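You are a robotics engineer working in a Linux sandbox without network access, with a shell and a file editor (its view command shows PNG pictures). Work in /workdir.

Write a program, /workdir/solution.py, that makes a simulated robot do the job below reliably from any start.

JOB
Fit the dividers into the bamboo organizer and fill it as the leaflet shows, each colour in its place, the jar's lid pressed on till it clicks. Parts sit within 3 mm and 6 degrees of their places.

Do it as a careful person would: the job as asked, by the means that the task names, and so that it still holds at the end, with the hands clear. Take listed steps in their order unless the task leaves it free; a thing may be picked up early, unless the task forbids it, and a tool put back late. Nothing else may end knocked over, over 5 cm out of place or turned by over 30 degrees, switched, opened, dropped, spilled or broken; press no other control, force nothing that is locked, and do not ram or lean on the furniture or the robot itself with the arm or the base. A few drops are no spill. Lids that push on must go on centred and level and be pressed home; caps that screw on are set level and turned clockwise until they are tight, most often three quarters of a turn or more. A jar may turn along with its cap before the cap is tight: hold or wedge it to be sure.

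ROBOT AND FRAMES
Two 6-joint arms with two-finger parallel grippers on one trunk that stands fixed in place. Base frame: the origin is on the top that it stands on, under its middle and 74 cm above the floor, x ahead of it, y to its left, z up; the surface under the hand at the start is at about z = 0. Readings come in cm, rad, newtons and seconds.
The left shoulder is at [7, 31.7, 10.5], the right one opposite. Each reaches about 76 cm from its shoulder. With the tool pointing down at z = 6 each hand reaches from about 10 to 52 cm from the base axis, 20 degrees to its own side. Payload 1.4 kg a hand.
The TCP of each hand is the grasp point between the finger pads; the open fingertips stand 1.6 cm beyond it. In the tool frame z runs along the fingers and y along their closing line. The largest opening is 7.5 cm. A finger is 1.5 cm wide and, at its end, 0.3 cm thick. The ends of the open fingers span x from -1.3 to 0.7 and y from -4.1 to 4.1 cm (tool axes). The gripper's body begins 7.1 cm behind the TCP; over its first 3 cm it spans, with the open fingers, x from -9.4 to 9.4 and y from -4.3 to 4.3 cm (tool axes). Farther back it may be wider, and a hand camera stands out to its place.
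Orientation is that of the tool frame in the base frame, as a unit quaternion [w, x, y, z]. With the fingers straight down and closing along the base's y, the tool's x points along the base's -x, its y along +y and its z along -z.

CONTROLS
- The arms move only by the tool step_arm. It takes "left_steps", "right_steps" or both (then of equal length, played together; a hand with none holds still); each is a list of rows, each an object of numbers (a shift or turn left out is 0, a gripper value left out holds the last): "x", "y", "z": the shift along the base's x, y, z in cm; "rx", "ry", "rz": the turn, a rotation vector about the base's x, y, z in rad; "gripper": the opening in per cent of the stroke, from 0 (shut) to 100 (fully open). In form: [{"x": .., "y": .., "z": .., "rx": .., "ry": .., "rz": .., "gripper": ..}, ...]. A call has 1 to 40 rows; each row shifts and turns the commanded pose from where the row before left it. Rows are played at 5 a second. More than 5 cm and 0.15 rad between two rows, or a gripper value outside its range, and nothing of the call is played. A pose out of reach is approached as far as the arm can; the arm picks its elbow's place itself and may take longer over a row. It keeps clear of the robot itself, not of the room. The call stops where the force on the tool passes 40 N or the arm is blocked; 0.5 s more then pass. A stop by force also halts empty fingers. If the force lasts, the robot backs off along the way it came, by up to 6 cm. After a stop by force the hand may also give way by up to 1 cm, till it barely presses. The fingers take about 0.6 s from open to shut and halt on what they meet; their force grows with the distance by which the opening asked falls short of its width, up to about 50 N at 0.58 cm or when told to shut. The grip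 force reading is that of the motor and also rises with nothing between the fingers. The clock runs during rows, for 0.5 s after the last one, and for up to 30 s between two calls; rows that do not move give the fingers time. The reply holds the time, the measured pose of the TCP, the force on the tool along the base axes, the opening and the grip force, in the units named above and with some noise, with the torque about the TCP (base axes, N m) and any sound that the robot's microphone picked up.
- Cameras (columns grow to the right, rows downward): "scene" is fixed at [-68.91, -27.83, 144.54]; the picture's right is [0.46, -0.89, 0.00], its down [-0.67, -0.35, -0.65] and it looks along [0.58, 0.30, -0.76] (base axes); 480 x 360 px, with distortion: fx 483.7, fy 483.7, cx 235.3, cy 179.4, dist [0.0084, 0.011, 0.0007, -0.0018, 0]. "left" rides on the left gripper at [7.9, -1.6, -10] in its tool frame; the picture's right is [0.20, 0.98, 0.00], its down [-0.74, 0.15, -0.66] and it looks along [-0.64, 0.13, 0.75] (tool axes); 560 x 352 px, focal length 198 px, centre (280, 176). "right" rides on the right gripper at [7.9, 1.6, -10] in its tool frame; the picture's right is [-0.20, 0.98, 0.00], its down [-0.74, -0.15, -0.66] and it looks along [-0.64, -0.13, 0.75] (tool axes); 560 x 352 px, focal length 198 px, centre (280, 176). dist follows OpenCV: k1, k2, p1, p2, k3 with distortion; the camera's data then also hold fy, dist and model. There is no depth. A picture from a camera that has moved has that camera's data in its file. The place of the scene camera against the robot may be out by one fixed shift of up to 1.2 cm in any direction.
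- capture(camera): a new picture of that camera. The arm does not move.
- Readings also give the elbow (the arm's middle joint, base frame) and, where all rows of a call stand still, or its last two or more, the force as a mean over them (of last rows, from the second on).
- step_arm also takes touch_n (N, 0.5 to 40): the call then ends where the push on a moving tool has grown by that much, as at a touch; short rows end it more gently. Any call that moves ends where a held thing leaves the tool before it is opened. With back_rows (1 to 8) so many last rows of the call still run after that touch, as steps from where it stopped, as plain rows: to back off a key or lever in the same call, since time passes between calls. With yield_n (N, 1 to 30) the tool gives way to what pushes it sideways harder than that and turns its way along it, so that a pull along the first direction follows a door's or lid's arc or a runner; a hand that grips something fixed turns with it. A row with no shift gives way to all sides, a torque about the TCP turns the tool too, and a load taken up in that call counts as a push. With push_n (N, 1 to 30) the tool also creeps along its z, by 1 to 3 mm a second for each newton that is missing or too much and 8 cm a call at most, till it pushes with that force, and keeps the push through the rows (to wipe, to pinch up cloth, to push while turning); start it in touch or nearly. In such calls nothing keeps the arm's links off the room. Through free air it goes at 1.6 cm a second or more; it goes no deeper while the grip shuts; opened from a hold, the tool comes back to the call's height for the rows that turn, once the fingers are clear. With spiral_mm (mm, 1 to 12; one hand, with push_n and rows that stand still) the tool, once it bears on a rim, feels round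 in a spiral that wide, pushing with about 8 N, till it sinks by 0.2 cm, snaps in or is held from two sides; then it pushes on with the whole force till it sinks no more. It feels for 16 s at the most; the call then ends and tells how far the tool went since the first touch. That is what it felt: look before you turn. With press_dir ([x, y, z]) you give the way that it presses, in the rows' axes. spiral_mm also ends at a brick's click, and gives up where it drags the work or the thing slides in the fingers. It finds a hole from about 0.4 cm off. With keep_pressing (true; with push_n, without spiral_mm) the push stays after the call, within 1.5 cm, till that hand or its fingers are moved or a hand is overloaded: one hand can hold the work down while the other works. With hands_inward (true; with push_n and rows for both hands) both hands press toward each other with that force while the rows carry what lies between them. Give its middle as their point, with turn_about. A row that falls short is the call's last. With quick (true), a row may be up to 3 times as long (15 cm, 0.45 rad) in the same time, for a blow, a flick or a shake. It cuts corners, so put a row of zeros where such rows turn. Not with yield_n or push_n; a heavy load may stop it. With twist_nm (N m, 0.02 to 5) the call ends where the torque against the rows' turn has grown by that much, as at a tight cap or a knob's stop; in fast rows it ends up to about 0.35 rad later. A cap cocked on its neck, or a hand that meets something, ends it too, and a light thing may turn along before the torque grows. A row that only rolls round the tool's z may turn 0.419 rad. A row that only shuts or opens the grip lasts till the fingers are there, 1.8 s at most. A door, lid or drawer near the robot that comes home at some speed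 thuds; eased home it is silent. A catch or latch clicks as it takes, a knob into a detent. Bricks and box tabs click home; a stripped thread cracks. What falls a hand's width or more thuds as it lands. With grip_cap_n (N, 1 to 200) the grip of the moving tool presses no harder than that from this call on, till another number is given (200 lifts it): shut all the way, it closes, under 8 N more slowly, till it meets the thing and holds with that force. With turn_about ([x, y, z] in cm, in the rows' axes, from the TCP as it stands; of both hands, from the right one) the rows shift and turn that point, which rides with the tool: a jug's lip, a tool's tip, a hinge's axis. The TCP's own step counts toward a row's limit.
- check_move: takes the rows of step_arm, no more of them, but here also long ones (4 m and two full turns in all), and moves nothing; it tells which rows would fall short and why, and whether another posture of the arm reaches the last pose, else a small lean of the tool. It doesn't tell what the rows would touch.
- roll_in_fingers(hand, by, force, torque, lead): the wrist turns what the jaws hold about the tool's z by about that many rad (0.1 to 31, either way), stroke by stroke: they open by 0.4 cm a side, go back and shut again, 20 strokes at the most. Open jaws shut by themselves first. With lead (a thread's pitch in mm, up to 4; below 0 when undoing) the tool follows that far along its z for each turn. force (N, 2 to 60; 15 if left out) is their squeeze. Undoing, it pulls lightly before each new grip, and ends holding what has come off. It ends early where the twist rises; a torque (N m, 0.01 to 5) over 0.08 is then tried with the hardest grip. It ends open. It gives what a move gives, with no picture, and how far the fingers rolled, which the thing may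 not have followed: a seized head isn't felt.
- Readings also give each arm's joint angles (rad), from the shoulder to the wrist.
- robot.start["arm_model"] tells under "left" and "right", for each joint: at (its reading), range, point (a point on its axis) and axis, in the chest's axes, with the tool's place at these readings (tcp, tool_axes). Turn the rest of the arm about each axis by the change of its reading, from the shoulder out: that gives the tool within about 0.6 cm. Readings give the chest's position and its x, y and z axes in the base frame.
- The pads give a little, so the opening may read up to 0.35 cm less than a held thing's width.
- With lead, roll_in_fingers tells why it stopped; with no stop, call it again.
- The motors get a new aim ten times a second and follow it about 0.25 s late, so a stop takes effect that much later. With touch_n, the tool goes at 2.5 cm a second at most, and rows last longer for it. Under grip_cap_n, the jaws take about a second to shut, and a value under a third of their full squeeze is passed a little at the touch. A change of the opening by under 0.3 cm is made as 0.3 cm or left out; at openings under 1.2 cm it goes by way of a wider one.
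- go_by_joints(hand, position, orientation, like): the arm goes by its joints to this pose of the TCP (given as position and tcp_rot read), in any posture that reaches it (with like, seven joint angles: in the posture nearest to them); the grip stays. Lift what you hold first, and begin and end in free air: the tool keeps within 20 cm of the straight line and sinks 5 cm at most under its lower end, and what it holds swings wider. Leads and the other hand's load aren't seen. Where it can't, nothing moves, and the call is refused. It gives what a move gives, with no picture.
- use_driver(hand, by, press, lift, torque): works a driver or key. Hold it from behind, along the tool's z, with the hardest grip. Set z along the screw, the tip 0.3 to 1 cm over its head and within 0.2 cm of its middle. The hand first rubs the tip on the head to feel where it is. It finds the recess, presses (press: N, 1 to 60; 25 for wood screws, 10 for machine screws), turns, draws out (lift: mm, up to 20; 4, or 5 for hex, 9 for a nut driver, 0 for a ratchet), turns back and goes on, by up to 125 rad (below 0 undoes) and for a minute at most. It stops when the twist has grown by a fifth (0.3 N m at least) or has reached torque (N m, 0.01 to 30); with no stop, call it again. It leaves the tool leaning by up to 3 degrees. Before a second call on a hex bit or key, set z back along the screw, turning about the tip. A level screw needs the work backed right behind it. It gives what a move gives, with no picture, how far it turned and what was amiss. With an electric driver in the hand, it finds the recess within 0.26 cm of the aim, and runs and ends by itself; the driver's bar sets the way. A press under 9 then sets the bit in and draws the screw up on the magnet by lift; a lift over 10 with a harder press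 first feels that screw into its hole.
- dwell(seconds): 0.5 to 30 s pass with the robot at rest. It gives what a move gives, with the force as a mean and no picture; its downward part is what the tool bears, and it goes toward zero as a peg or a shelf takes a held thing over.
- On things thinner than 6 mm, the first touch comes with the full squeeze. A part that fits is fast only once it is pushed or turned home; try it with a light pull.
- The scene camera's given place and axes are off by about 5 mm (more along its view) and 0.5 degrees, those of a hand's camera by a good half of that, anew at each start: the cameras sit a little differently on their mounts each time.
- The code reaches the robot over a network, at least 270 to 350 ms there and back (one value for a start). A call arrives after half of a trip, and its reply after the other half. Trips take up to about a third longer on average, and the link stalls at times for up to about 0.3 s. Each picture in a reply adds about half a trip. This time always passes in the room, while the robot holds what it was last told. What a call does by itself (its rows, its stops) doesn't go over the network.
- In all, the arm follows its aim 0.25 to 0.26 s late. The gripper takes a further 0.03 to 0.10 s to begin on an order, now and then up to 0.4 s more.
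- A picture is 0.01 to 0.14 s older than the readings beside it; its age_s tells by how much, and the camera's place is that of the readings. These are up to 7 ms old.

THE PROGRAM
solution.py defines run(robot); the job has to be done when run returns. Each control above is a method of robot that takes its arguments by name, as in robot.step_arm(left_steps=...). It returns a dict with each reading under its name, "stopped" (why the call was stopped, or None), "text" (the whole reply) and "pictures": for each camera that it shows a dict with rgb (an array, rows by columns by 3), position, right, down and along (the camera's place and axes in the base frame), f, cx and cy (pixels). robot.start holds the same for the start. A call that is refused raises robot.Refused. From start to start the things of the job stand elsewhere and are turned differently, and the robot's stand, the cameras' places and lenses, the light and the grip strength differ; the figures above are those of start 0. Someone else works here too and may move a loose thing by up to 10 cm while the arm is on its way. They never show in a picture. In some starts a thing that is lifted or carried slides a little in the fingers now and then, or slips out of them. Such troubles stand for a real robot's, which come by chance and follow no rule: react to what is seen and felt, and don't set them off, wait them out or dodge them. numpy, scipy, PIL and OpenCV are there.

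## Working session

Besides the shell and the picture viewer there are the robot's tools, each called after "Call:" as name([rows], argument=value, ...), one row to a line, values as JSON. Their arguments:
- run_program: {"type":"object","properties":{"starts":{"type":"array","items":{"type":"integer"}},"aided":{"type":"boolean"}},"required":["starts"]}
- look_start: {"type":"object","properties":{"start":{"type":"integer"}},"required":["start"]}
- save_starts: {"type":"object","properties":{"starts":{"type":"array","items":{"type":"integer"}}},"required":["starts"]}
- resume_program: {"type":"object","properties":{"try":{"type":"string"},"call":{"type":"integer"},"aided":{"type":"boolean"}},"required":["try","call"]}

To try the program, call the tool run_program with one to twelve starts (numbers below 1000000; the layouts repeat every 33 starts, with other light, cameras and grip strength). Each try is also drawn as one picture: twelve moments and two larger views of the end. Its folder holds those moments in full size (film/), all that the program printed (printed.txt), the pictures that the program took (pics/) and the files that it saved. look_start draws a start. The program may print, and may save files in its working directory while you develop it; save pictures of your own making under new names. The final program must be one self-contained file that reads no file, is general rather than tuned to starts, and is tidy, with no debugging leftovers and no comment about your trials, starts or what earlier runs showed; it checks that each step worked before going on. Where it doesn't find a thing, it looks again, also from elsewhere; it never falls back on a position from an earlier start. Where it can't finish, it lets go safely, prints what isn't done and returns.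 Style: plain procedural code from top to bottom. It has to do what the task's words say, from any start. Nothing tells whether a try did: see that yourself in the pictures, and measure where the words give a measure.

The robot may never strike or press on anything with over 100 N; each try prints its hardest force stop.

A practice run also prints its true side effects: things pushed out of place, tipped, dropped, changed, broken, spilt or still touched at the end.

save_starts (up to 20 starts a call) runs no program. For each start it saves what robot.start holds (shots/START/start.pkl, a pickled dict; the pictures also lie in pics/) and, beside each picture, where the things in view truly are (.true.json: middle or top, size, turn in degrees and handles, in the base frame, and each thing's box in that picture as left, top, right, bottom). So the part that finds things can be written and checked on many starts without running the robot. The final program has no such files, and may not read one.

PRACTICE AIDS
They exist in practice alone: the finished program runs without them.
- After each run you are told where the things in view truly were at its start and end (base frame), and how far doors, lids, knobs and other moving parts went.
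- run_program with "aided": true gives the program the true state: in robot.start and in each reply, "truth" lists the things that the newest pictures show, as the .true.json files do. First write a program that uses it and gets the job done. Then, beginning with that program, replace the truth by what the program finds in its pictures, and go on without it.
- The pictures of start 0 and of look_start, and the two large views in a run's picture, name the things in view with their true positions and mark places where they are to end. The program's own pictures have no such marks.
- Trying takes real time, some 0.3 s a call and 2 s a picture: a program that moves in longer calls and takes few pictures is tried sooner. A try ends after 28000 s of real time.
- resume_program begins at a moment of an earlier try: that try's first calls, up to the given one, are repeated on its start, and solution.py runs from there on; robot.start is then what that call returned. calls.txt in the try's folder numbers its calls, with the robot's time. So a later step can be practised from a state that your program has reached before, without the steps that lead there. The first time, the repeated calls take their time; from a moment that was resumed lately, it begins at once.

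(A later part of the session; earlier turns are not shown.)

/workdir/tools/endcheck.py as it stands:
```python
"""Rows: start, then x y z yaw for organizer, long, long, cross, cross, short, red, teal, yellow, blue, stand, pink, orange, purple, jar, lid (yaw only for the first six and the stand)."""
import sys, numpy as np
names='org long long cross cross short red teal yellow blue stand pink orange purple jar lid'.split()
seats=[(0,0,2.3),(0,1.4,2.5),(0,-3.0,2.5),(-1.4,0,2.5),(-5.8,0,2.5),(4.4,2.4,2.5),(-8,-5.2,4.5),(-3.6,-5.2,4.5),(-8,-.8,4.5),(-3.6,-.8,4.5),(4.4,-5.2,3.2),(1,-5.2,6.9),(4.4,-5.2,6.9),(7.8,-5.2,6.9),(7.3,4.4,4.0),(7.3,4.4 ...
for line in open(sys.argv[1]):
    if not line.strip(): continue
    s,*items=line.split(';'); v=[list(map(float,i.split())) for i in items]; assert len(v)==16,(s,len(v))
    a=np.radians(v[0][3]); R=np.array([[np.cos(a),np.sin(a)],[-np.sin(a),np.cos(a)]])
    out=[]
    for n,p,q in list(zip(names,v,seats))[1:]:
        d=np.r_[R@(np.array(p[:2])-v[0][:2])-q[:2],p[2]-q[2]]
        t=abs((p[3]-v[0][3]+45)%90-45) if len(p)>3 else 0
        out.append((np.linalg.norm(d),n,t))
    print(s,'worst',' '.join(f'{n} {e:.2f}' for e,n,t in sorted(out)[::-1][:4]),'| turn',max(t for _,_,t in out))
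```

View /workdir/v/a.png

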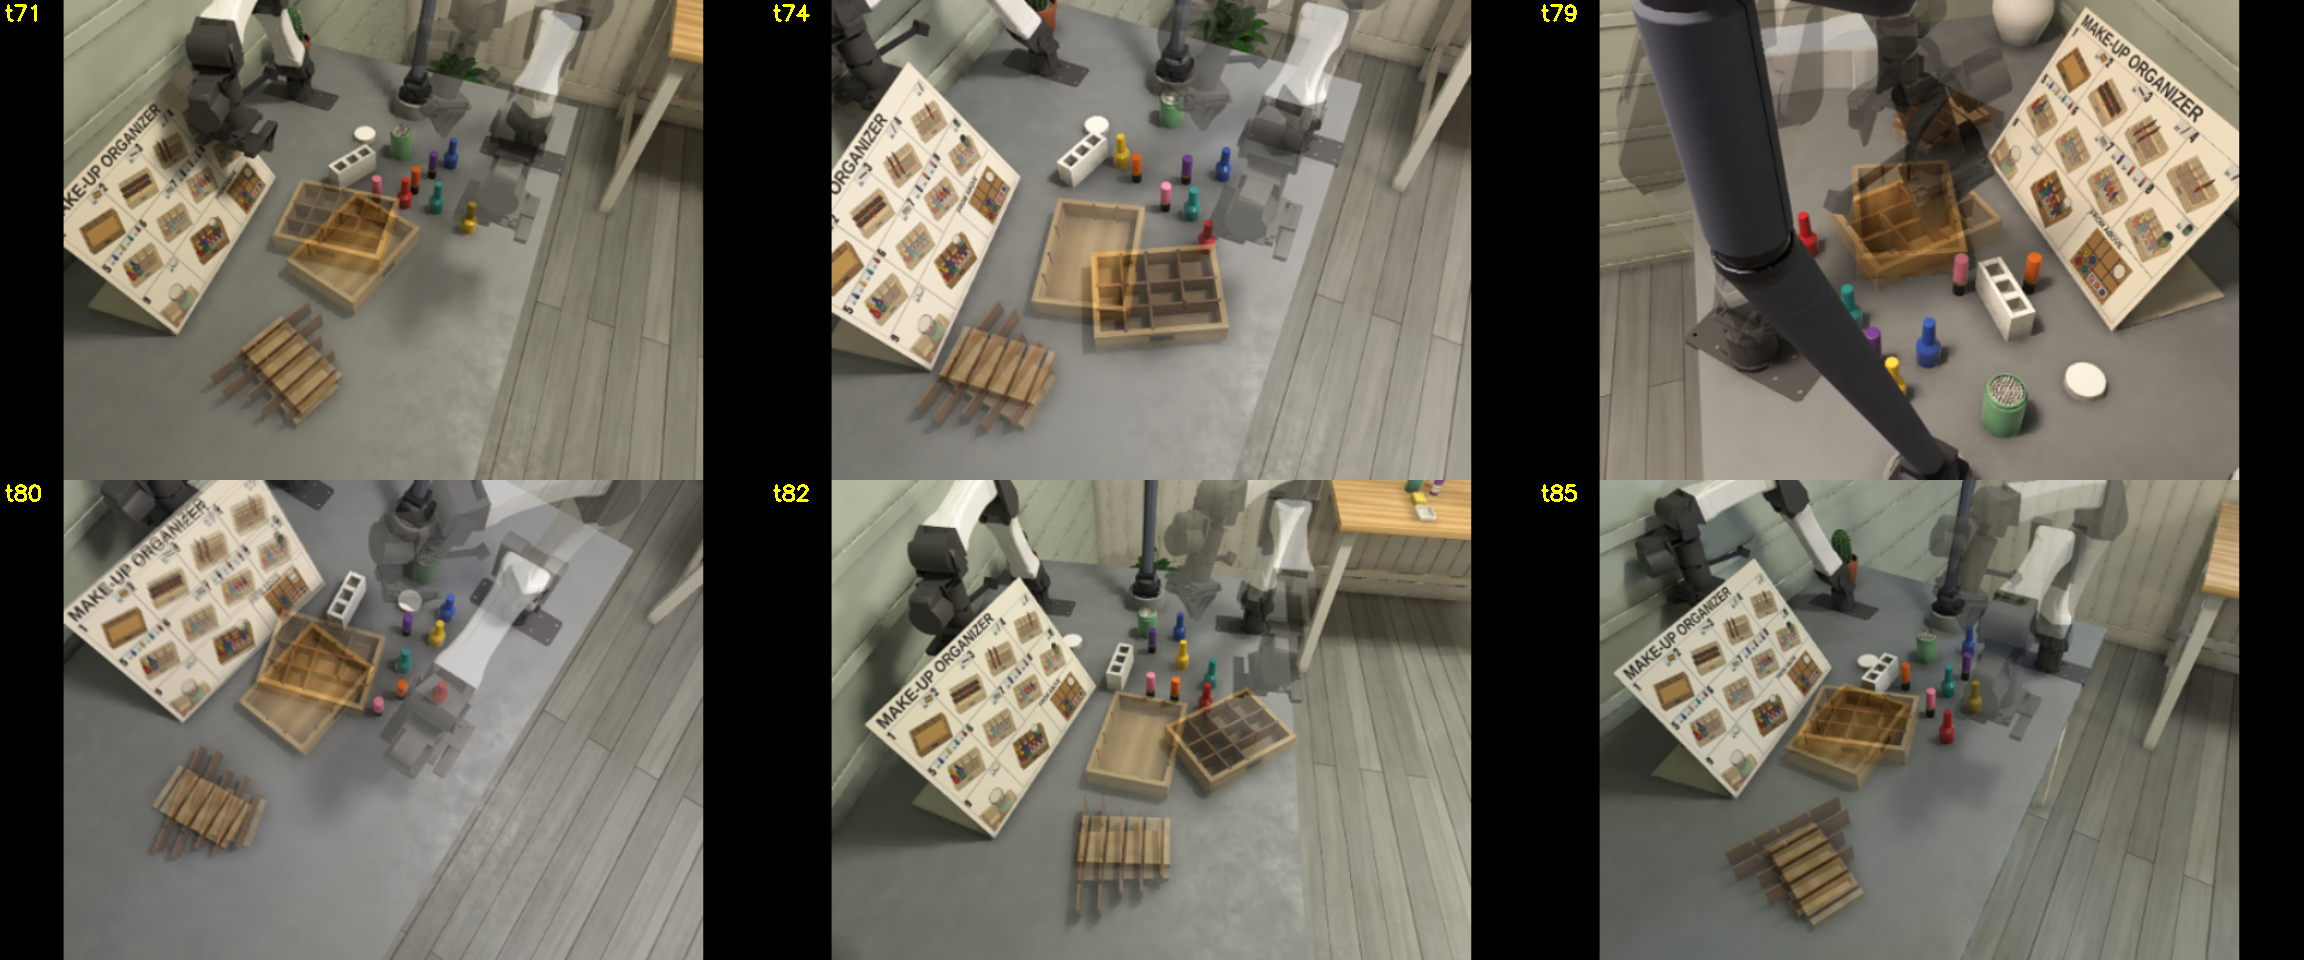

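```bash
cd /workdir; cmp final.py solution.py && echo same; cp final.py final_052.py; rm -rf /tmp/src_052; cp -r src /tmp/src_052; wc -l solution.py; df -h /workdir | tail -1
```

```text
same
2683 solution.py
/dev/vda        252G   24G   58G  29% /
```

Call:
run_program(starts=[137,138,139,140,141,142])

```text
start 137: the program ran to its end; ended at 1555 s after 968 calls; force stops 0; side effects: none; picture: runs/052_start137/film.png
truly, at the start (base frame, cm): bamboo organizer middle [49.3, 5.3, 2.3], turned 166.0 degrees; long divider middle [74.0, -1.2, 2.5], turned 156.0 degrees; long divider middle [75.4, 1.9, 2.5], turned 156.0 degrees; cross divider middle [76.8, 5.0, 2.5], turned 156.0 degrees; cross divider middle [78.2, 8.1, 2.5], turned 156.0 degrees; short divider middle [79.6, 11.2, 2.5], turned 156.0 degrees; red nail polish middle [32.2, 9.3, 4.0], turned -175.0 degrees; teal nail polish middle [30.8, 16.2, 4.0], turned 169.0 degrees; yellow nail polish middle [33.5, 24.2, 4.0], turned 159.0 degrees; blue nail polish middle [16.5, 14.9, 4.0], turned -145.0 degrees; lipstick stand middle [28.4, -4.7, 2.7], turned 153.0 degrees; pink lipstick middle [33.6, 3.4, 3.6], turned 148.0 degrees; orange lipstick middle [27.7, 10.1, 3.6], turned 173.0 degrees; purple lipstick middle [21.6, 12.2, 3.6], turned 155.0 degrees; cotton swab jar middle [17.2, 2.8, 3.5], turned 165.0 degrees; jar lid middle [15.1, -7.4, 0.7], turned -171.0 degrees
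truly, at the end (base frame, cm): bamboo organizer middle [48.5, 22.1, 2.3], turned 147.0 degrees; long divider middle [47.7, 20.9, 2.5], turned 147.0 degrees; long divider middle [50.2, 24.6, 2.5], turned 146.0 degrees; cross divider middle [49.6, 21.3, 2.5], turned -123.0 degrees; cross divider middle [53.3, 18.9, 2.5], turned -123.0 degrees; short divider middle [43.4, 22.5, 2.5], turned -124.0 degrees; red nail polish middle [58.0, 22.0, 4.5], turned -145.0 degrees; teal nail polish middle [54.4, 24.5, 4.5], turned -161.0 degrees; yellow nail polish middle [55.7, 18.4, 4.5], turned 177.0 degrees; blue nail polish middle [51.9, 20.9, 4.5], turned -145.0 degrees; lipstick stand middle [47.7, 28.9, 3.2], turned 147.0 degrees; pink lipstick middle [50.6, 27.1, 6.9], turned 144.0 degrees; orange lipstick middle [47.7, 28.9, 6.9], turned -172.0 degrees; purple lipstick middle [44.9, 30.8, 6.9], turned 172.0 degrees; cotton swab jar middle [40.0, 22.5, 4.0], turned 163.0 degrees; jar lid middle [40.0, 22.5, 7.4], turned -143.0 degrees
Not done: the rack is not back in its place.
All parts are in place.

start 138: the program ran to its end; ended at 1685 s after 1062 calls; force stops 0; side effects: none; picture: runs/052_start138/film.png
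truly, at the start (base frame, cm): bamboo organizer middle [43.9, 21.1, 2.3], turned -140.0 degrees; long divider middle [64.7, 35.1, 2.5], turned -146.0 degrees; long divider middle [62.8, 37.9, 2.5], turned -146.0 degrees; cross divider middle [60.9, 40.7, 2.5], turned -146.0 degrees; cross divider middle [59.0, 43.6, 2.5], turned -146.0 degrees; short divider middle [57.1, 46.4, 2.5], turned -146.0 degrees; red nail polish middle [21.9, 30.2, 4.0], turned -173.0 degrees; teal nail polish middle [21.1, 16.8, 4.0], turned -158.0 degrees; yellow nail polish middle [8.5, 14.1, 4.0], turned -100.0 degrees; blue nail polish middle [4.0, 10.0, 4.0], turned -141.0 degrees; lipstick stand middle [27.9, 4.5, 2.7], turned -140.0 degrees; pink lipstick middle [29.9, 14.0, 3.6], turned -135.0 degrees; orange lipstick middle [37.6, 5.1, 3.6], turned -131.0 degrees; purple lipstick middle [25.1, 8.8, 3.6], turned -125.0 degrees; cotton swab jar middle [15.4, -2.3, 3.5], turned -146.0 degrees; jar lid middle [17.7, 7.7, 0.7], turned -128.0 degrees
truly, at the end (base frame, cm): bamboo organizer middle [39.1, 25.0, 2.3], turned 158.0 degrees; long divider middle [38.5, 23.6, 2.5], turned 158.0 degrees; long divider middle [40.2, 27.7, 2.5], turned 158.0 degrees; cross divider middle [40.3, 24.3, 2.5], turned -112.0 degrees; cross divider middle [44.5, 22.8, 2.5], turned -112.0 degrees; short divider middle [34.1, 24.3, 2.5], turned -112.0 degrees; red nail polish middle [48.5, 26.7, 4.5], turned 178.0 degrees; teal nail polish middle [44.4, 28.5, 4.5], turned -154.0 degrees; yellow nail polish middle [46.9, 22.7, 4.5], turned -66.0 degrees; blue nail polish middle [42.6, 24.3, 4.5], turned -140.0 degrees; lipstick stand middle [36.8, 31.5, 3.2], turned 158.0 degrees; pink lipstick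 middle [40.0, 30.1, 6.9], turned -140.0 degrees; orange lipstick middle [36.8, 31.4, 6.9], turned -121.0 degrees; purple lipstick middle [33.7, 32.6, 6.9], turned -101.0 degrees; cotton swab jar middle [30.7, 23.5, 4.0], turned -138.0 degrees; jar lid middle [30.7, 23.5, 7.4], turned -96.0 degrees
All parts are in place.

start 139: the program ran to its end; ended at 1229 s after 806 calls; force stops 0; side effects: none; picture: runs/052_start139/film.png
truly, at the start (base frame, cm): bamboo organizer middle [37.3, 25.1, 2.3], turned -144.0 degrees; long divider middle [59.5, 42.5, 2.5], turned -140.0 degrees; long divider middle [57.3, 45.1, 2.5], turned -140.0 degrees; cross divider middle [55.1, 47.7, 2.5], turned -140.0 degrees; cross divider middle [52.9, 50.3, 2.5], turned -140.0 degrees; short divider middle [50.7, 52.9, 2.5], turned -140.0 degrees; red nail polish middle [19.3, 20.3, 4.0], turned -110.0 degrees; teal nail polish middle [19.9, 11.9, 4.0], turned -154.0 degrees; yellow nail polish middle [15.1, 6.4, 4.0], turned -155.0 degrees; blue nail polish middle [11.7, -7.1, 4.0], turned -107.0 degrees; lipstick stand middle [34.2, 1.2, 2.7], turned -138.0 degrees; pink lipstick middle [30.1, 10.7, 3.6], turned -143.0 degrees; orange lipstick middle [16.1, 15.1, 3.6], turned -140.0 degrees; purple lipstick middle [19.0, 1.4, 3.6], turned -113.0 degrees; cotton swab jar middle [26.6, 3.3, 3.5], turned -127.0 degrees; jar lid middle [23.5, -7.0, 0.7], turned -116.0 degrees
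truly, at the end (base frame, cm): bamboo organizer middle [37.3, 24.7, 2.3], turned 165.0 degrees; long divider middle [36.8, 23.4, 2.5], turned 165.0 degrees; long divider middle [38.0, 27.6, 2.5], turned 165.0 degrees; cross divider middle [38.6, 24.4, 2.5], turned -105.0 degrees; cross divider middle [42.9, 23.2, 2.5], turned -105.0 degrees; short divider middle [32.3, 23.6, 2.5], turned -105.0 degrees; red nail polish middle [46.2, 27.6, 4.5], turned -111.0 degrees; teal nail polish middle [42.1, 28.7, 4.5], turned -151.0 degrees; yellow nail polish middle [45.3, 23.4, 4.5], turned -95.0 degrees; blue nail polish middle [40.9, 24.6, 4.5], turned -104.0 degrees; lipstick stand middle [34.3, 30.9, 3.2], turned 165.0 degrees; pink lipstick middle [37.6, 30.0, 6.9], turned -106.0 degrees; orange lipstick middle [34.2, 30.9, 6.9], turned -131.0 degrees; purple lipstick middle [31.0, 31.7, 6.9], turned -49.0 degrees; cotton swab jar middle [29.0, 22.3, 4.0], turned -116.0 degrees; jar lid middle [29.0, 22.3, 7.4], turned -116.0 degrees
All parts are in place.

start 140: the program ran to its end; ended at 1566 s after 1008 calls; force stops 0; side effects: none; picture: runs/052_start140/film.png
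truly, at the start (base frame, cm): bamboo organizer middle [50.4, 4.0, 2.3], turned -164.0 degrees; long divider middle [75.4, -7.0, 2.5], turned 174.0 degrees; long divider middle [75.8, -3.6, 2.5], turned 174.0 degrees; cross divider middle [76.1, -0.2, 2.5], turned 174.0 degrees; cross divider middle [76.5, 3.2, 2.5], turned 174.0 degrees; short divider middle [76.8, 6.6, 2.5], turned 174.0 degrees; red nail polish middle [38.8, 21.7, 4.0], turned 172.0 degrees; teal nail polish middle [33.0, 16.6, 4.0], turned 155.0 degrees; yellow nail polish middle [26.1, -1.2, 4.0], turned -179.0 degrees; blue nail polish middle [21.2, 19.0, 4.0], turned 175.0 degrees; lipstick stand middle [30.1, -7.8, 2.7], turned 165.0 degrees; pink lipstick middle [33.4, 11.4, 3.6], turned -173.0 degrees; orange lipstick middle [28.9, 3.3, 3.6], turned -180.0 degrees; purple lipstick middle [25.5, 12.6, 3.6], turned 156.0 degrees; cotton swab jar middle [10.9, 3.5, 3.5], turned -177.0 degrees; jar lid middle [19.2, -10.3, 0.7], turned 178.0 degrees
truly, at the end (base frame, cm): bamboo organizer middle [52.8, 17.6, 2.3], turned 116.0 degrees; long divider middle [51.5, 16.9, 2.5], turned 116.0 degrees; long divider middle [55.4, 18.9, 2.5], turned 116.0 degrees; cross divider middle [53.3, 16.3, 2.5], turned -154.0 degrees; cross divider middle [55.2, 12.4, 2.5], turned -154.0 degrees; short divider middle [48.6, 20.5, 2.5], turned -153.0 degrees; red nail polish middle [60.8, 12.7, 4.5], turned 134.0 degrees; teal nail polish middle [59.0, 16.7, 4.5], turned -154.0 degrees; yellow nail polish middle [57.0, 10.7, 4.5], turned -152.0 degrees; blue nail polish middle [55.0, 14.7, 4.5], turned 166.0 degrees; lipstick stand middle [55.4, 23.9, 3.2], turned 116.0 degrees; pink lipstick middle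 [57.0, 20.9, 6.9], turned -175.0 degrees; orange lipstick middle [55.5, 23.9, 6.9], turned 167.0 degrees; purple lipstick middle [54.0, 26.9, 6.9], turned 129.0 degrees; cotton swab jar middle [45.6, 22.2, 4.0], turned -89.0 degrees; jar lid middle [45.6, 22.2, 7.4], turned -150.0 degrees
All parts are in place.

start 141: the program ran to its end; ended at 1334 s after 866 calls; force stops 0; side effects: none; picture: runs/052_start141/film.png
truly, at the start (base frame, cm): bamboo organizer middle [39.3, 23.9, 2.3], turned -139.0 degrees; long divider middle [61.1, 37.4, 2.5], turned -114.0 degrees; long divider middle [58.0, 38.8, 2.5], turned -114.0 degrees; cross divider middle [54.9, 40.2, 2.5], turned -114.0 degrees; cross divider middle [51.8, 41.6, 2.5], turned -114.0 degrees; short divider middle [48.7, 43.0, 2.5], turned -114.0 degrees; red nail polish middle [23.7, 29.4, 4.0], turned -125.0 degrees; teal nail polish middle [17.9, 18.0, 4.0], turned -123.0 degrees; yellow nail polish middle [6.2, 15.4, 4.0], turned -135.0 degrees; blue nail polish middle [16.4, 10.1, 4.0], turned -118.0 degrees; lipstick stand middle [29.9, 4.8, 2.7], turned -154.0 degrees; pink lipstick middle [23.0, 13.2, 3.6], turned -125.0 degrees; orange lipstick middle [24.6, 8.7, 3.6], turned -133.0 degrees; purple lipstick middle [13.8, 15.1, 3.6], turned -152.0 degrees; cotton swab jar middle [15.5, -2.6, 3.5], turned -158.0 degrees; jar lid middle [35.2, -10.9, 0.7], turned -101.0 degrees
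truly, at the end (base frame, cm): bamboo organizer middle [37.8, 24.4, 2.3], turned 156.0 degrees; long divider middle [37.1, 23.1, 2.5], turned 156.0 degrees; long divider middle [39.0, 27.1, 2.5], turned 156.0 degrees; cross divider middle [39.0, 23.7, 2.5], turned -114.0 degrees; cross divider middle [43.1, 22.0, 2.5], turned -114.0 degrees; short divider middle [32.7, 24.0, 2.5], turned -113.0 degrees; red nail polish middle [47.3, 25.8, 4.5], turned -145.0 degrees; teal nail polish middle [43.1, 27.7, 4.5], turned -122.0 degrees; yellow nail polish middle [45.4, 21.8, 4.5], turned -109.0 degrees; blue nail polish middle [41.4, 23.7, 4.5], turned -102.0 degrees; lipstick stand middle [35.8, 31.0, 3.2], turned 156.0 degrees; pink lipstick middle [39.0, 29.6, 6.9], turned -117.0 degrees; orange lipstick middle [35.8, 30.9, 6.9], turned -126.0 degrees; purple lipstick middle [32.7, 32.4, 6.9], turned -147.0 degrees; cotton swab jar middle [29.5, 23.3, 4.0], turned -145.0 degrees; jar lid middle [29.5, 23.3, 7.4], turned -95.0 degrees
All parts are in place.

start 142: the program ran to its end; ended at 1433 s after 904 calls; force stops 0; side effects: none; picture: runs/052_start142/film.png
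truly, at the start (base frame, cm): bamboo organizer middle [51.9, 3.7, 2.3], turned 174.0 degrees; long divider middle [76.3, 6.9, 2.5], turned 180.0 degrees; long divider middle [76.4, 10.3, 2.5], turned 180.0 degrees; cross divider middle [76.4, 13.7, 2.5], turned 180.0 degrees; cross divider middle [76.4, 17.1, 2.5], turned 180.0 degrees; short divider middle [76.5, 20.5, 2.5], turned 180.0 degrees; red nail polish middle [32.8, 17.7, 4.0], turned -166.0 degrees; teal nail polish middle [29.5, 9.0, 4.0], turned 156.0 degrees; lipstick stand middle [31.0, -1.1, 2.7], turned -172.0 degrees; pink lipstick middle [33.1, -7.1, 3.6], turned -174.0 degrees; orange lipstick middle [35.5, 11.4, 3.6], turned -170.0 degrees; purple lipstick middle [24.2, 11.5, 3.6], turned -160.0 degrees; cotton swab jar middle [16.3, 3.3, 3.5], turned 168.0 degrees; jar lid middle [21.2, -11.0, 0.7], turned -147.0 degrees; leaflet middle [60.9, -16.1, 13.3], turned 174.0 degrees; divider rack middle [76.4, 13.7, 0.9], turned 180.0 degrees
truly, at the end (base frame, cm): bamboo organizer middle [43.8, 25.0, 2.3], turned 141.0 degrees; long divider middle [42.8, 23.9, 2.5], turned 141.0 degrees; long divider middle [45.6, 27.3, 2.5], turned 141.0 degrees; cross divider middle [44.8, 24.0, 2.5], turned -129.0 degrees; cross divider middle [48.2, 21.3, 2.5], turned -129.0 degrees; short divider middle [38.8, 25.8, 2.5], turned -129.0 degrees; red nail polish middle [53.1, 24.0, 4.5], turned -152.0 degrees; teal nail polish middle [49.7, 26.8, 4.5], turned -179.0 degrees; yellow nail polish middle [50.5, 20.5, 4.5], turned 176.0 degrees; blue nail polish middle [47.1, 23.3, 4.5], turned 155.0 degrees; lipstick stand middle [43.6, 31.8, 3.2], turned 141.0 degrees; pink lipstick middle [46.3, 29.6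, 6.9], turned -170.0 degrees; orange lipstick middle [43.6, 31.8, 6.9], turned -163.0 degrees; purple lipstick middle [40.9, 34.0, 6.9], turned -179.0 degrees; cotton swab jar middle [35.4, 26.1, 4.0], turned 173.0 degrees; jar lid middle [35.4, 26.1, 7.4], turned -144.0 degrees
All parts are in place.
```

```bash
cd /workdir; export OMP_NUM_THREADS=1 OPENBLAS_NUM_THREADS=1; tail -2 runs/ends.txt; cat >> runs/ends.txt <<'E'
137;48.5 22.1 2.3 147;47.7 20.9 2.5 147;50.2 24.6 2.5 146;49.6 21.3 2.5 -123;53.3 18.9 2.5 -123;43.4 22.5 2.5 -124;58.0 22.0 4.5;54.4 24.5 4.5;55.7 18.4 4.5;51.9 20.9 4.5;47.7 28.9 3.2 147;50.6 27.1 6.9;47.7 28.9 6.9;44.9 30.8 6.9;40.0 22.5 4.0;40.0 22.5 7.4
138;39.1 25.0 2.3 158;38.5 23.6 2.5 158;40.2 27.7 2.5 158;40.3 24.3 2.5 -112;44.5 22.8 2.5 -112;34.1 24.3 2.5 -112;48.5 26.7 4.5;44.4 28.5 4.5;46.9 22.7 4.5;42.6 24.3 4.5;36.8 31.5 3.2 158;40.0 30.1 6.9;36.8 31.4 6.9;33.7 32.6 6.9;30.7 23.5 4.0;30.7 23.5 7.4
139;37.3 24.7 2.3 165;36.8 23.4 2.5 165;38.0 27.6 2.5 165;38.6 24.4 2.5 -105;42.9 23.2 2.5 -105;32.3 23.6 2.5 -105;46.2 27.6 4.5;42.1 28.7 4.5;45.3 23.4 4.5;40.9 24.6 4.5;34.3 30.9 3.2 165;37.6 30.0 6.9;34.2 30.9 6.9;31.0 31.7 6.9;29.0 22.3 4.0;29.0 22.3 7.4
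140;52.8 17.6 2.3 116;51.5 16.9 2.5 116;55.4 18.9 2.5 116;53.3 16.3 2.5 -154;55.2 12.4 2.5 -154;48.6 20.5 2.5 -153;60.8 12.7 4.5;59.0 16.7 4.5;57.0 10.7 4.5;55.0 14.7 4.5;55.4 23.9 3.2 116;57.0 20.9 6.9;55.5 23.9 6.9;54.0 26.9 6.9;45.6 22.2 4.0;45.6 22.2 7.4
141;37.8 24.4 2.3 156;37.1 23.1 2.5 156;39.0 27.1 2.5 156;39.0 23.7 2.5 -114;43.1 22.0 2.5 -114;32.7 24.0 2.5 -113;47.3 25.8 4.5;43.1 27.7 4.5;45.4 21.8 4.5;41.4 23.7 4.5;35.8 31.0 3.2 156;39.0 29.6 6.9;35.8 30.9 6.9;32.7 32.4 6.9;29.5 23.3 4.0;29.5 23.3 7.4
142;43.8 25.0 2.3 141;42.8 23.9 2.5 141;45.6 27.3 2.5 141;44.8 24.0 2.5 -129;48.2 21.3 2.5 -129;38.8 25.8 2.5 -129;53.1 24.0 4.5;49.7 26.8 4.5;50.5 20.5 4.5;47.1 23.3 4.5;43.6 31.8 3.2 141;46.3 29.6 6.9;43.6 31.8 6.9;40.9 34.0 6.9;35.4 26.1 4.0;35.4 26.1 7.4
E
python3 tools/endcheck.py runs/ends.txt | tail -8; cd tools; python3 back.py 052; ls ../runs/052_start137 | head; ls ../runs/052_start137/pics | wc -l
```

```text
135;44.6 7.2 2.3 116;43.3 6.6 2.5 116;47.3 8.5 2.5 116;45.2 5.9 2.5 -154;47.1 2.0 2.5 -154;40.5 10.1 2.5 -154;52.7 2.3 4.5;50.8 6.2 4.5;48.7 0.3 4.5;46.8 4.2 4.5;47.3 13.4 3.2 116;48.9 10.3 6.9;47.3 13.5 6.9;45.8 16.6 6.9;37.4 11.9 4.0;37.4 11.9 7.4
136;39.4 8.2 2.3 124;38.3 7.4 2.5 124;41.9 9.9 2.5 124;40.1 7.0 2.5 -146;42.6 3.4 2.5 -146;35.0 10.5 2.5 -146;48.1 4.5 4.5;45.7 8.2 4.5;44.5 2.0 4.5;42.1 5.7 4.5;41.2 14.7 3.2 124;43.0 11.9 6.9;41.2 14.7 6.9;39.3 17.5 6.9;31.6 11.9 4.0;31.6 11.9 7.4
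135 worst blue 0.15 yellow 0.14 purple 0.12 pink 0.10 | turn 0.0
136 worst pink 0.16 lid 0.13 jar 0.13 cross 0.09 | turn 0.0
137 worst pink 0.14 purple 0.14 lid 0.12 jar 0.12 | turn 1.0
138 worst cross 0.20 purple 0.18 orange 0.18 stand 0.17 | turn 0.0
139 worst orange 0.20 red 0.18 short 0.15 long 0.15 | turn 0.0
140 worst red 0.18 stand 0.16 cross 0.14 pink 0.13 | turn 1.0
141 worst lid 0.17 jar 0.17 cross 0.15 long 0.13 | turn 1.0
142 worst red 0.19 teal 0.17 cross 0.15 short 0.13 | turn 0.0
calls.txt
film
film.png
pics
printed.txt
solution.py
502
```

View /workdir/v/a.png

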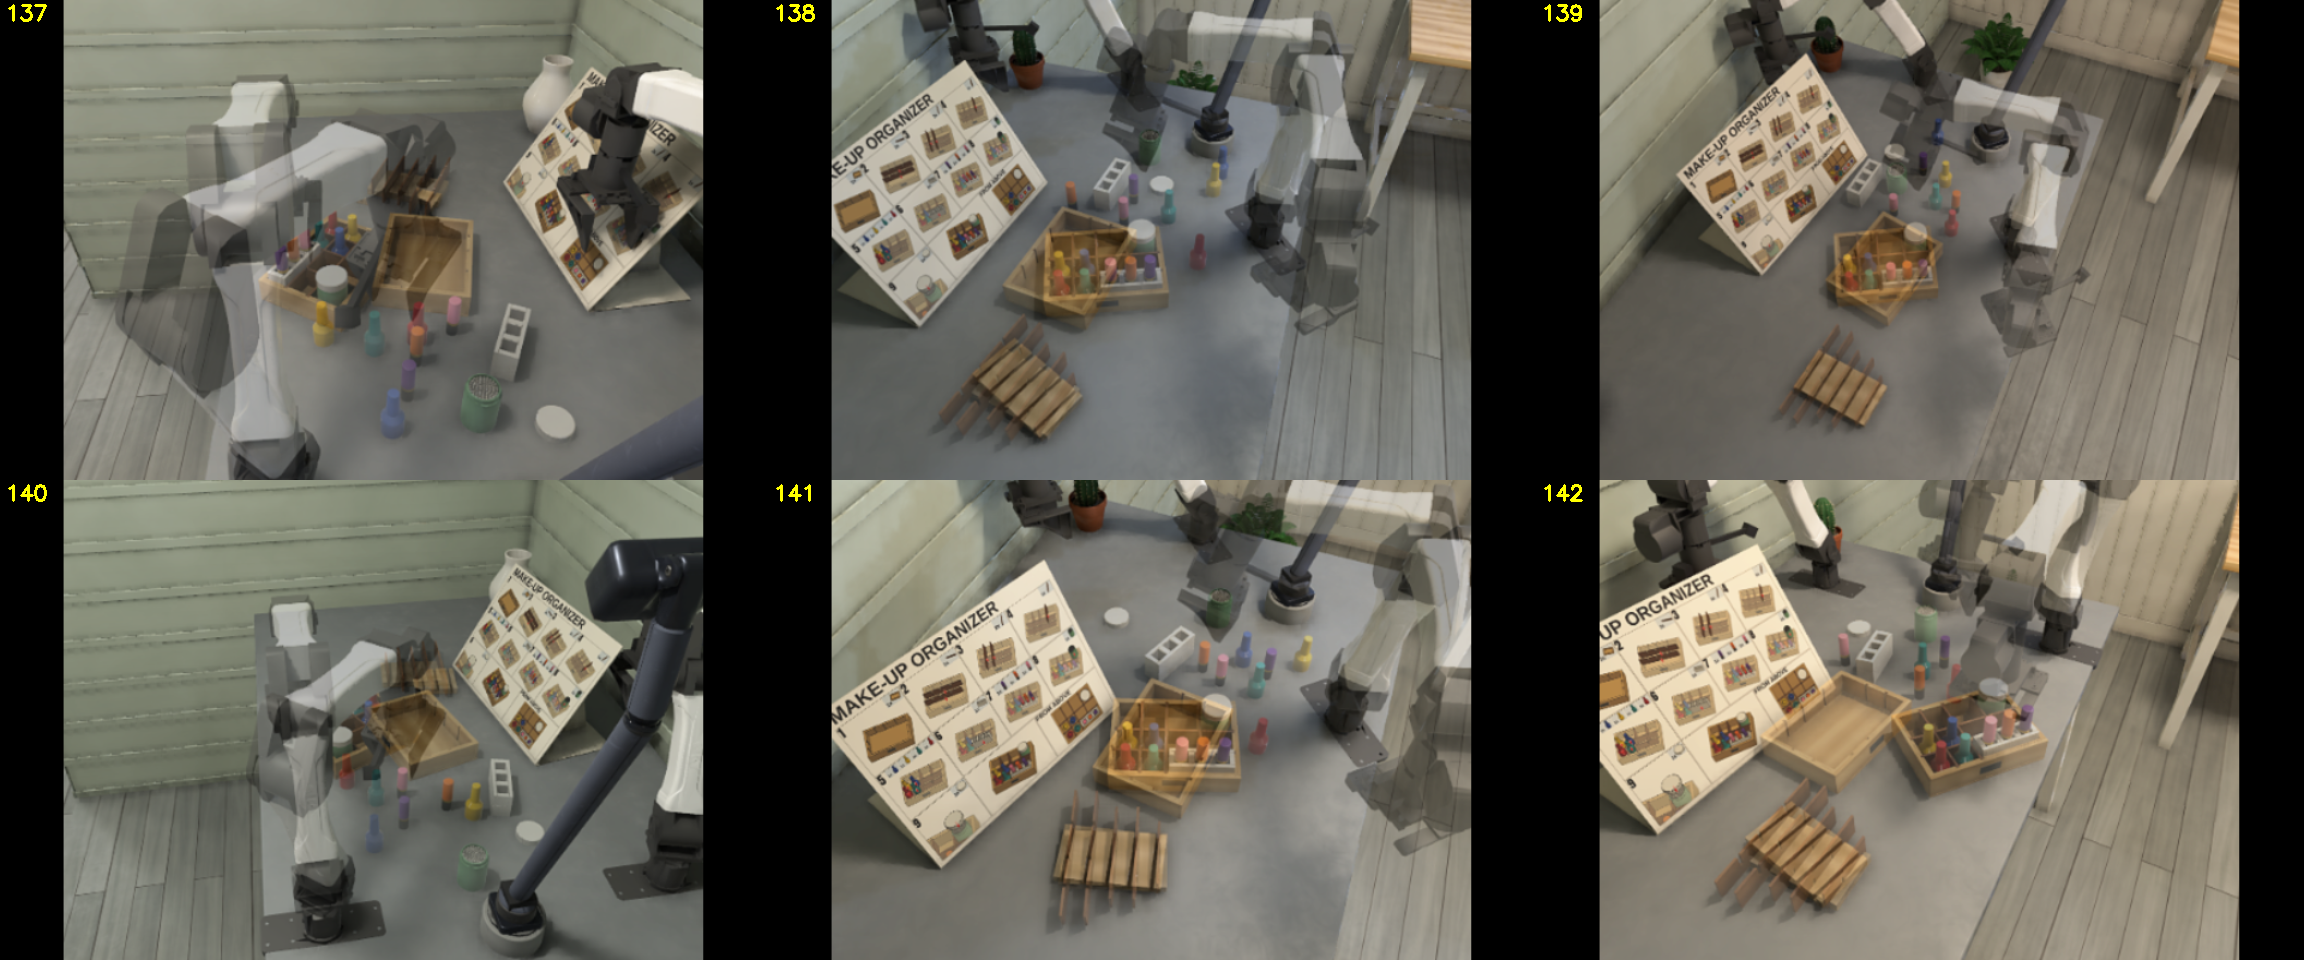

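View /workdir/runs/052_start137/film.png

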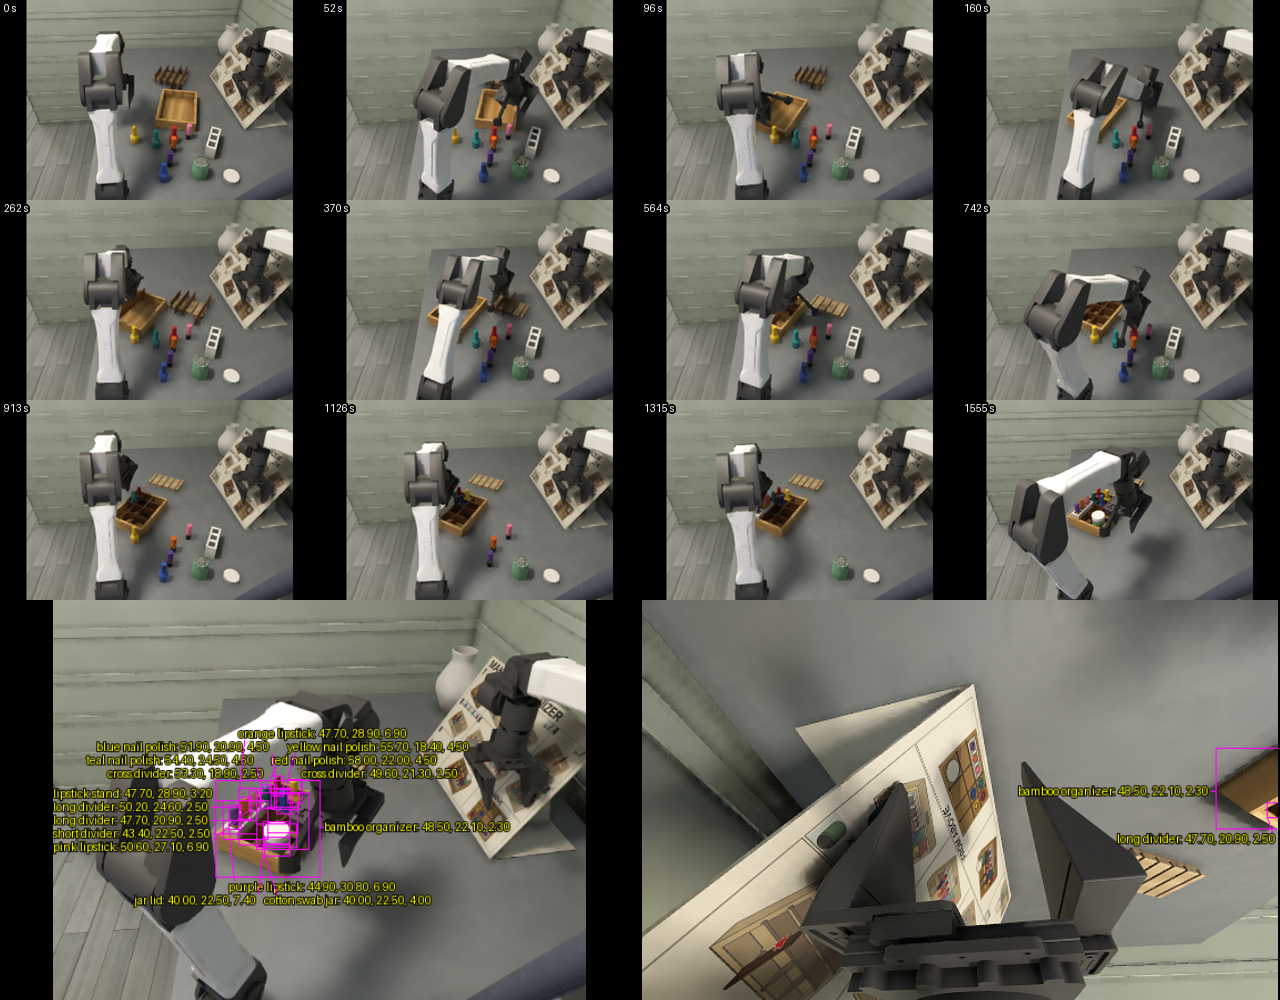

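```bash
cd /workdir; head -3 runs/052_start137/calls.txt; awk '{print}' runs/052_start137/calls.txt | sed -n 365,470p | cut -c1-150; ls runs/052_start137/pics | head -5; ls tools
```

```text
1 0.2 s check_move
2 4.9 s step_arm
3 5.3 s capture
365 595.7 s step_arm
366 596.2 s check_move
367 600.8 s step_arm
368 601.2 s capture
369 602.1 s check_move
370 606.0 s step_arm
371 606.4 s capture
372 608.5 s step_arm
373 608.9 s check_move
374 614.1 s step_arm
375 614.5 s capture
376 616.8 s step_arm
377 621.7 s step_arm
378 623.9 s step_arm
379 624.3 s check_move
380 629.8 s step_arm
381 630.1 s capture
382 632.3 s step_arm
383 632.7 s check_move
384 636.5 s step_arm
385 636.9 s capture
386 639.4 s step_arm
387 645.1 s step_arm
388 647.2 s step_arm
389 647.7 s check_move
390 651.2 s step_arm
391 651.5 s capture
392 653.4 s step_arm
393 653.9 s check_move
394 658.9 s step_arm
395 659.4 s capture
396 661.6 s step_arm
397 665.7 s step_arm
398 667.7 s step_arm
399 668.1 s check_move
400 673.4 s step_arm
401 673.8 s capture
402 675.7 s step_arm
403 676.1 s check_move
404 681.1 s step_arm
405 681.5 s capture
406 683.6 s step_arm
407 686.3 s step_arm
408 688.4 s step_arm
409 688.8 s check_move
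410 693.9 s step_arm
411 694.2 s capture
412 695.9 s step_arm
413 696.3 s check_move
414 703.2 s step_arm
415 703.5 s capture
416 705.8 s step_arm
417 708.3 s step_arm
418 710.4 s step_arm
419 710.8 s check_move
420 717.4 s step_arm
421 717.8 s capture
422 718.9 s check_move
423 720.1 s step_arm
424 720.5 s check_move
425 726.4 s step_arm
426 726.8 s capture
427 727.6 s check_move
428 729.2 s step_arm
429 729.6 s capture
430 730.5 s capture
431 733.1 s step_arm
432 733.5 s capture
433 735.1 s step_arm
434 737.8 s step_arm
435 739.6 s step_arm
436 740.0 s capture
437 741.5 s check_move
438 750.4 s step_arm
439 752.1 s step_arm
440 752.5 s capture
441 754.1 s step_arm
442 755.2 s step_arm
443 755.5 s capture
444 757.0 s step_arm
445 757.3 s capture
446 758.8 s step_arm
447 759.9 s step_arm
448 760.9 s step_arm
449 762.0 s step_arm
450 763.5 s step_arm
451 764.9 s step_arm
452 766.4 s step_arm
453 767.9 s step_arm
454 769.4 s step_arm
455 770.8 s step_arm
456 772.3 s step_arm
457 772.7 s capture
458 774.2 s step_arm
459 775.3 s step_arm
460 776.4 s step_arm
461 777.5 s step_arm
462 777.9 s capture
463 779.4 s step_arm
464 780.5 s step_arm
465 781.5 s step_arm
466 782.9 s step_arm
467 784.6 s step_arm
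468 786.8 s step_arm
469 787.2 s capture
470 788.1 s check_move
000_left.json
000_left.png
000_right.json
000_right.png
000_scene.json
__pycache__
acc.py
arranged.pkl
arranged2.pkl
back.py
bad.pkl
bias.py
bias2.py
body.py
body2.py
body3.py
body4.py
body5.py
bstat.py
cal1.py
cal2.py
cal3.py
cal4.py
cal5.py
cal6.py
col.py
colstat.py
det.py
dev.py
devrun.py
drift.py
dstat.py
ed.py
endcheck.py
fake.py
fing.py
full_dev.py
geo0.py
hist.py
hstat.py
inhand.py
kin.py
lab.py
lay.py
layouts.pkl
leaf.py
leaf2.py
lf.py
lip.py
log.txt
map.py
mont.py
over.py
probe_fit.py
prof.py
prof2.py
ray0.py
ray1.py
ray2.py
rel.py
relv.py
resurvey.py
see.py
shapeopt.py
shares.py
slack.py
stc.py
stm.py
sumlog.py
t1.py
t2.py
t_b.py
t_c.py
tilts.py
top.py
why.py
x_arr.py
x_back.py
x_carry.py
x_clamp.py
x_div.py
x_drop.py
x_ins.py
x_ins2.py
x_ins3.py
x_leaf.py
x_leaf2.py
x_leaf3.py
x_level.py
x_links.py
x_loc.py
x_move.py
x_move2.py
x_push.py
x_resume.py
x_rk0.py
x_shift.py
x_sum.py
zoom.py
```

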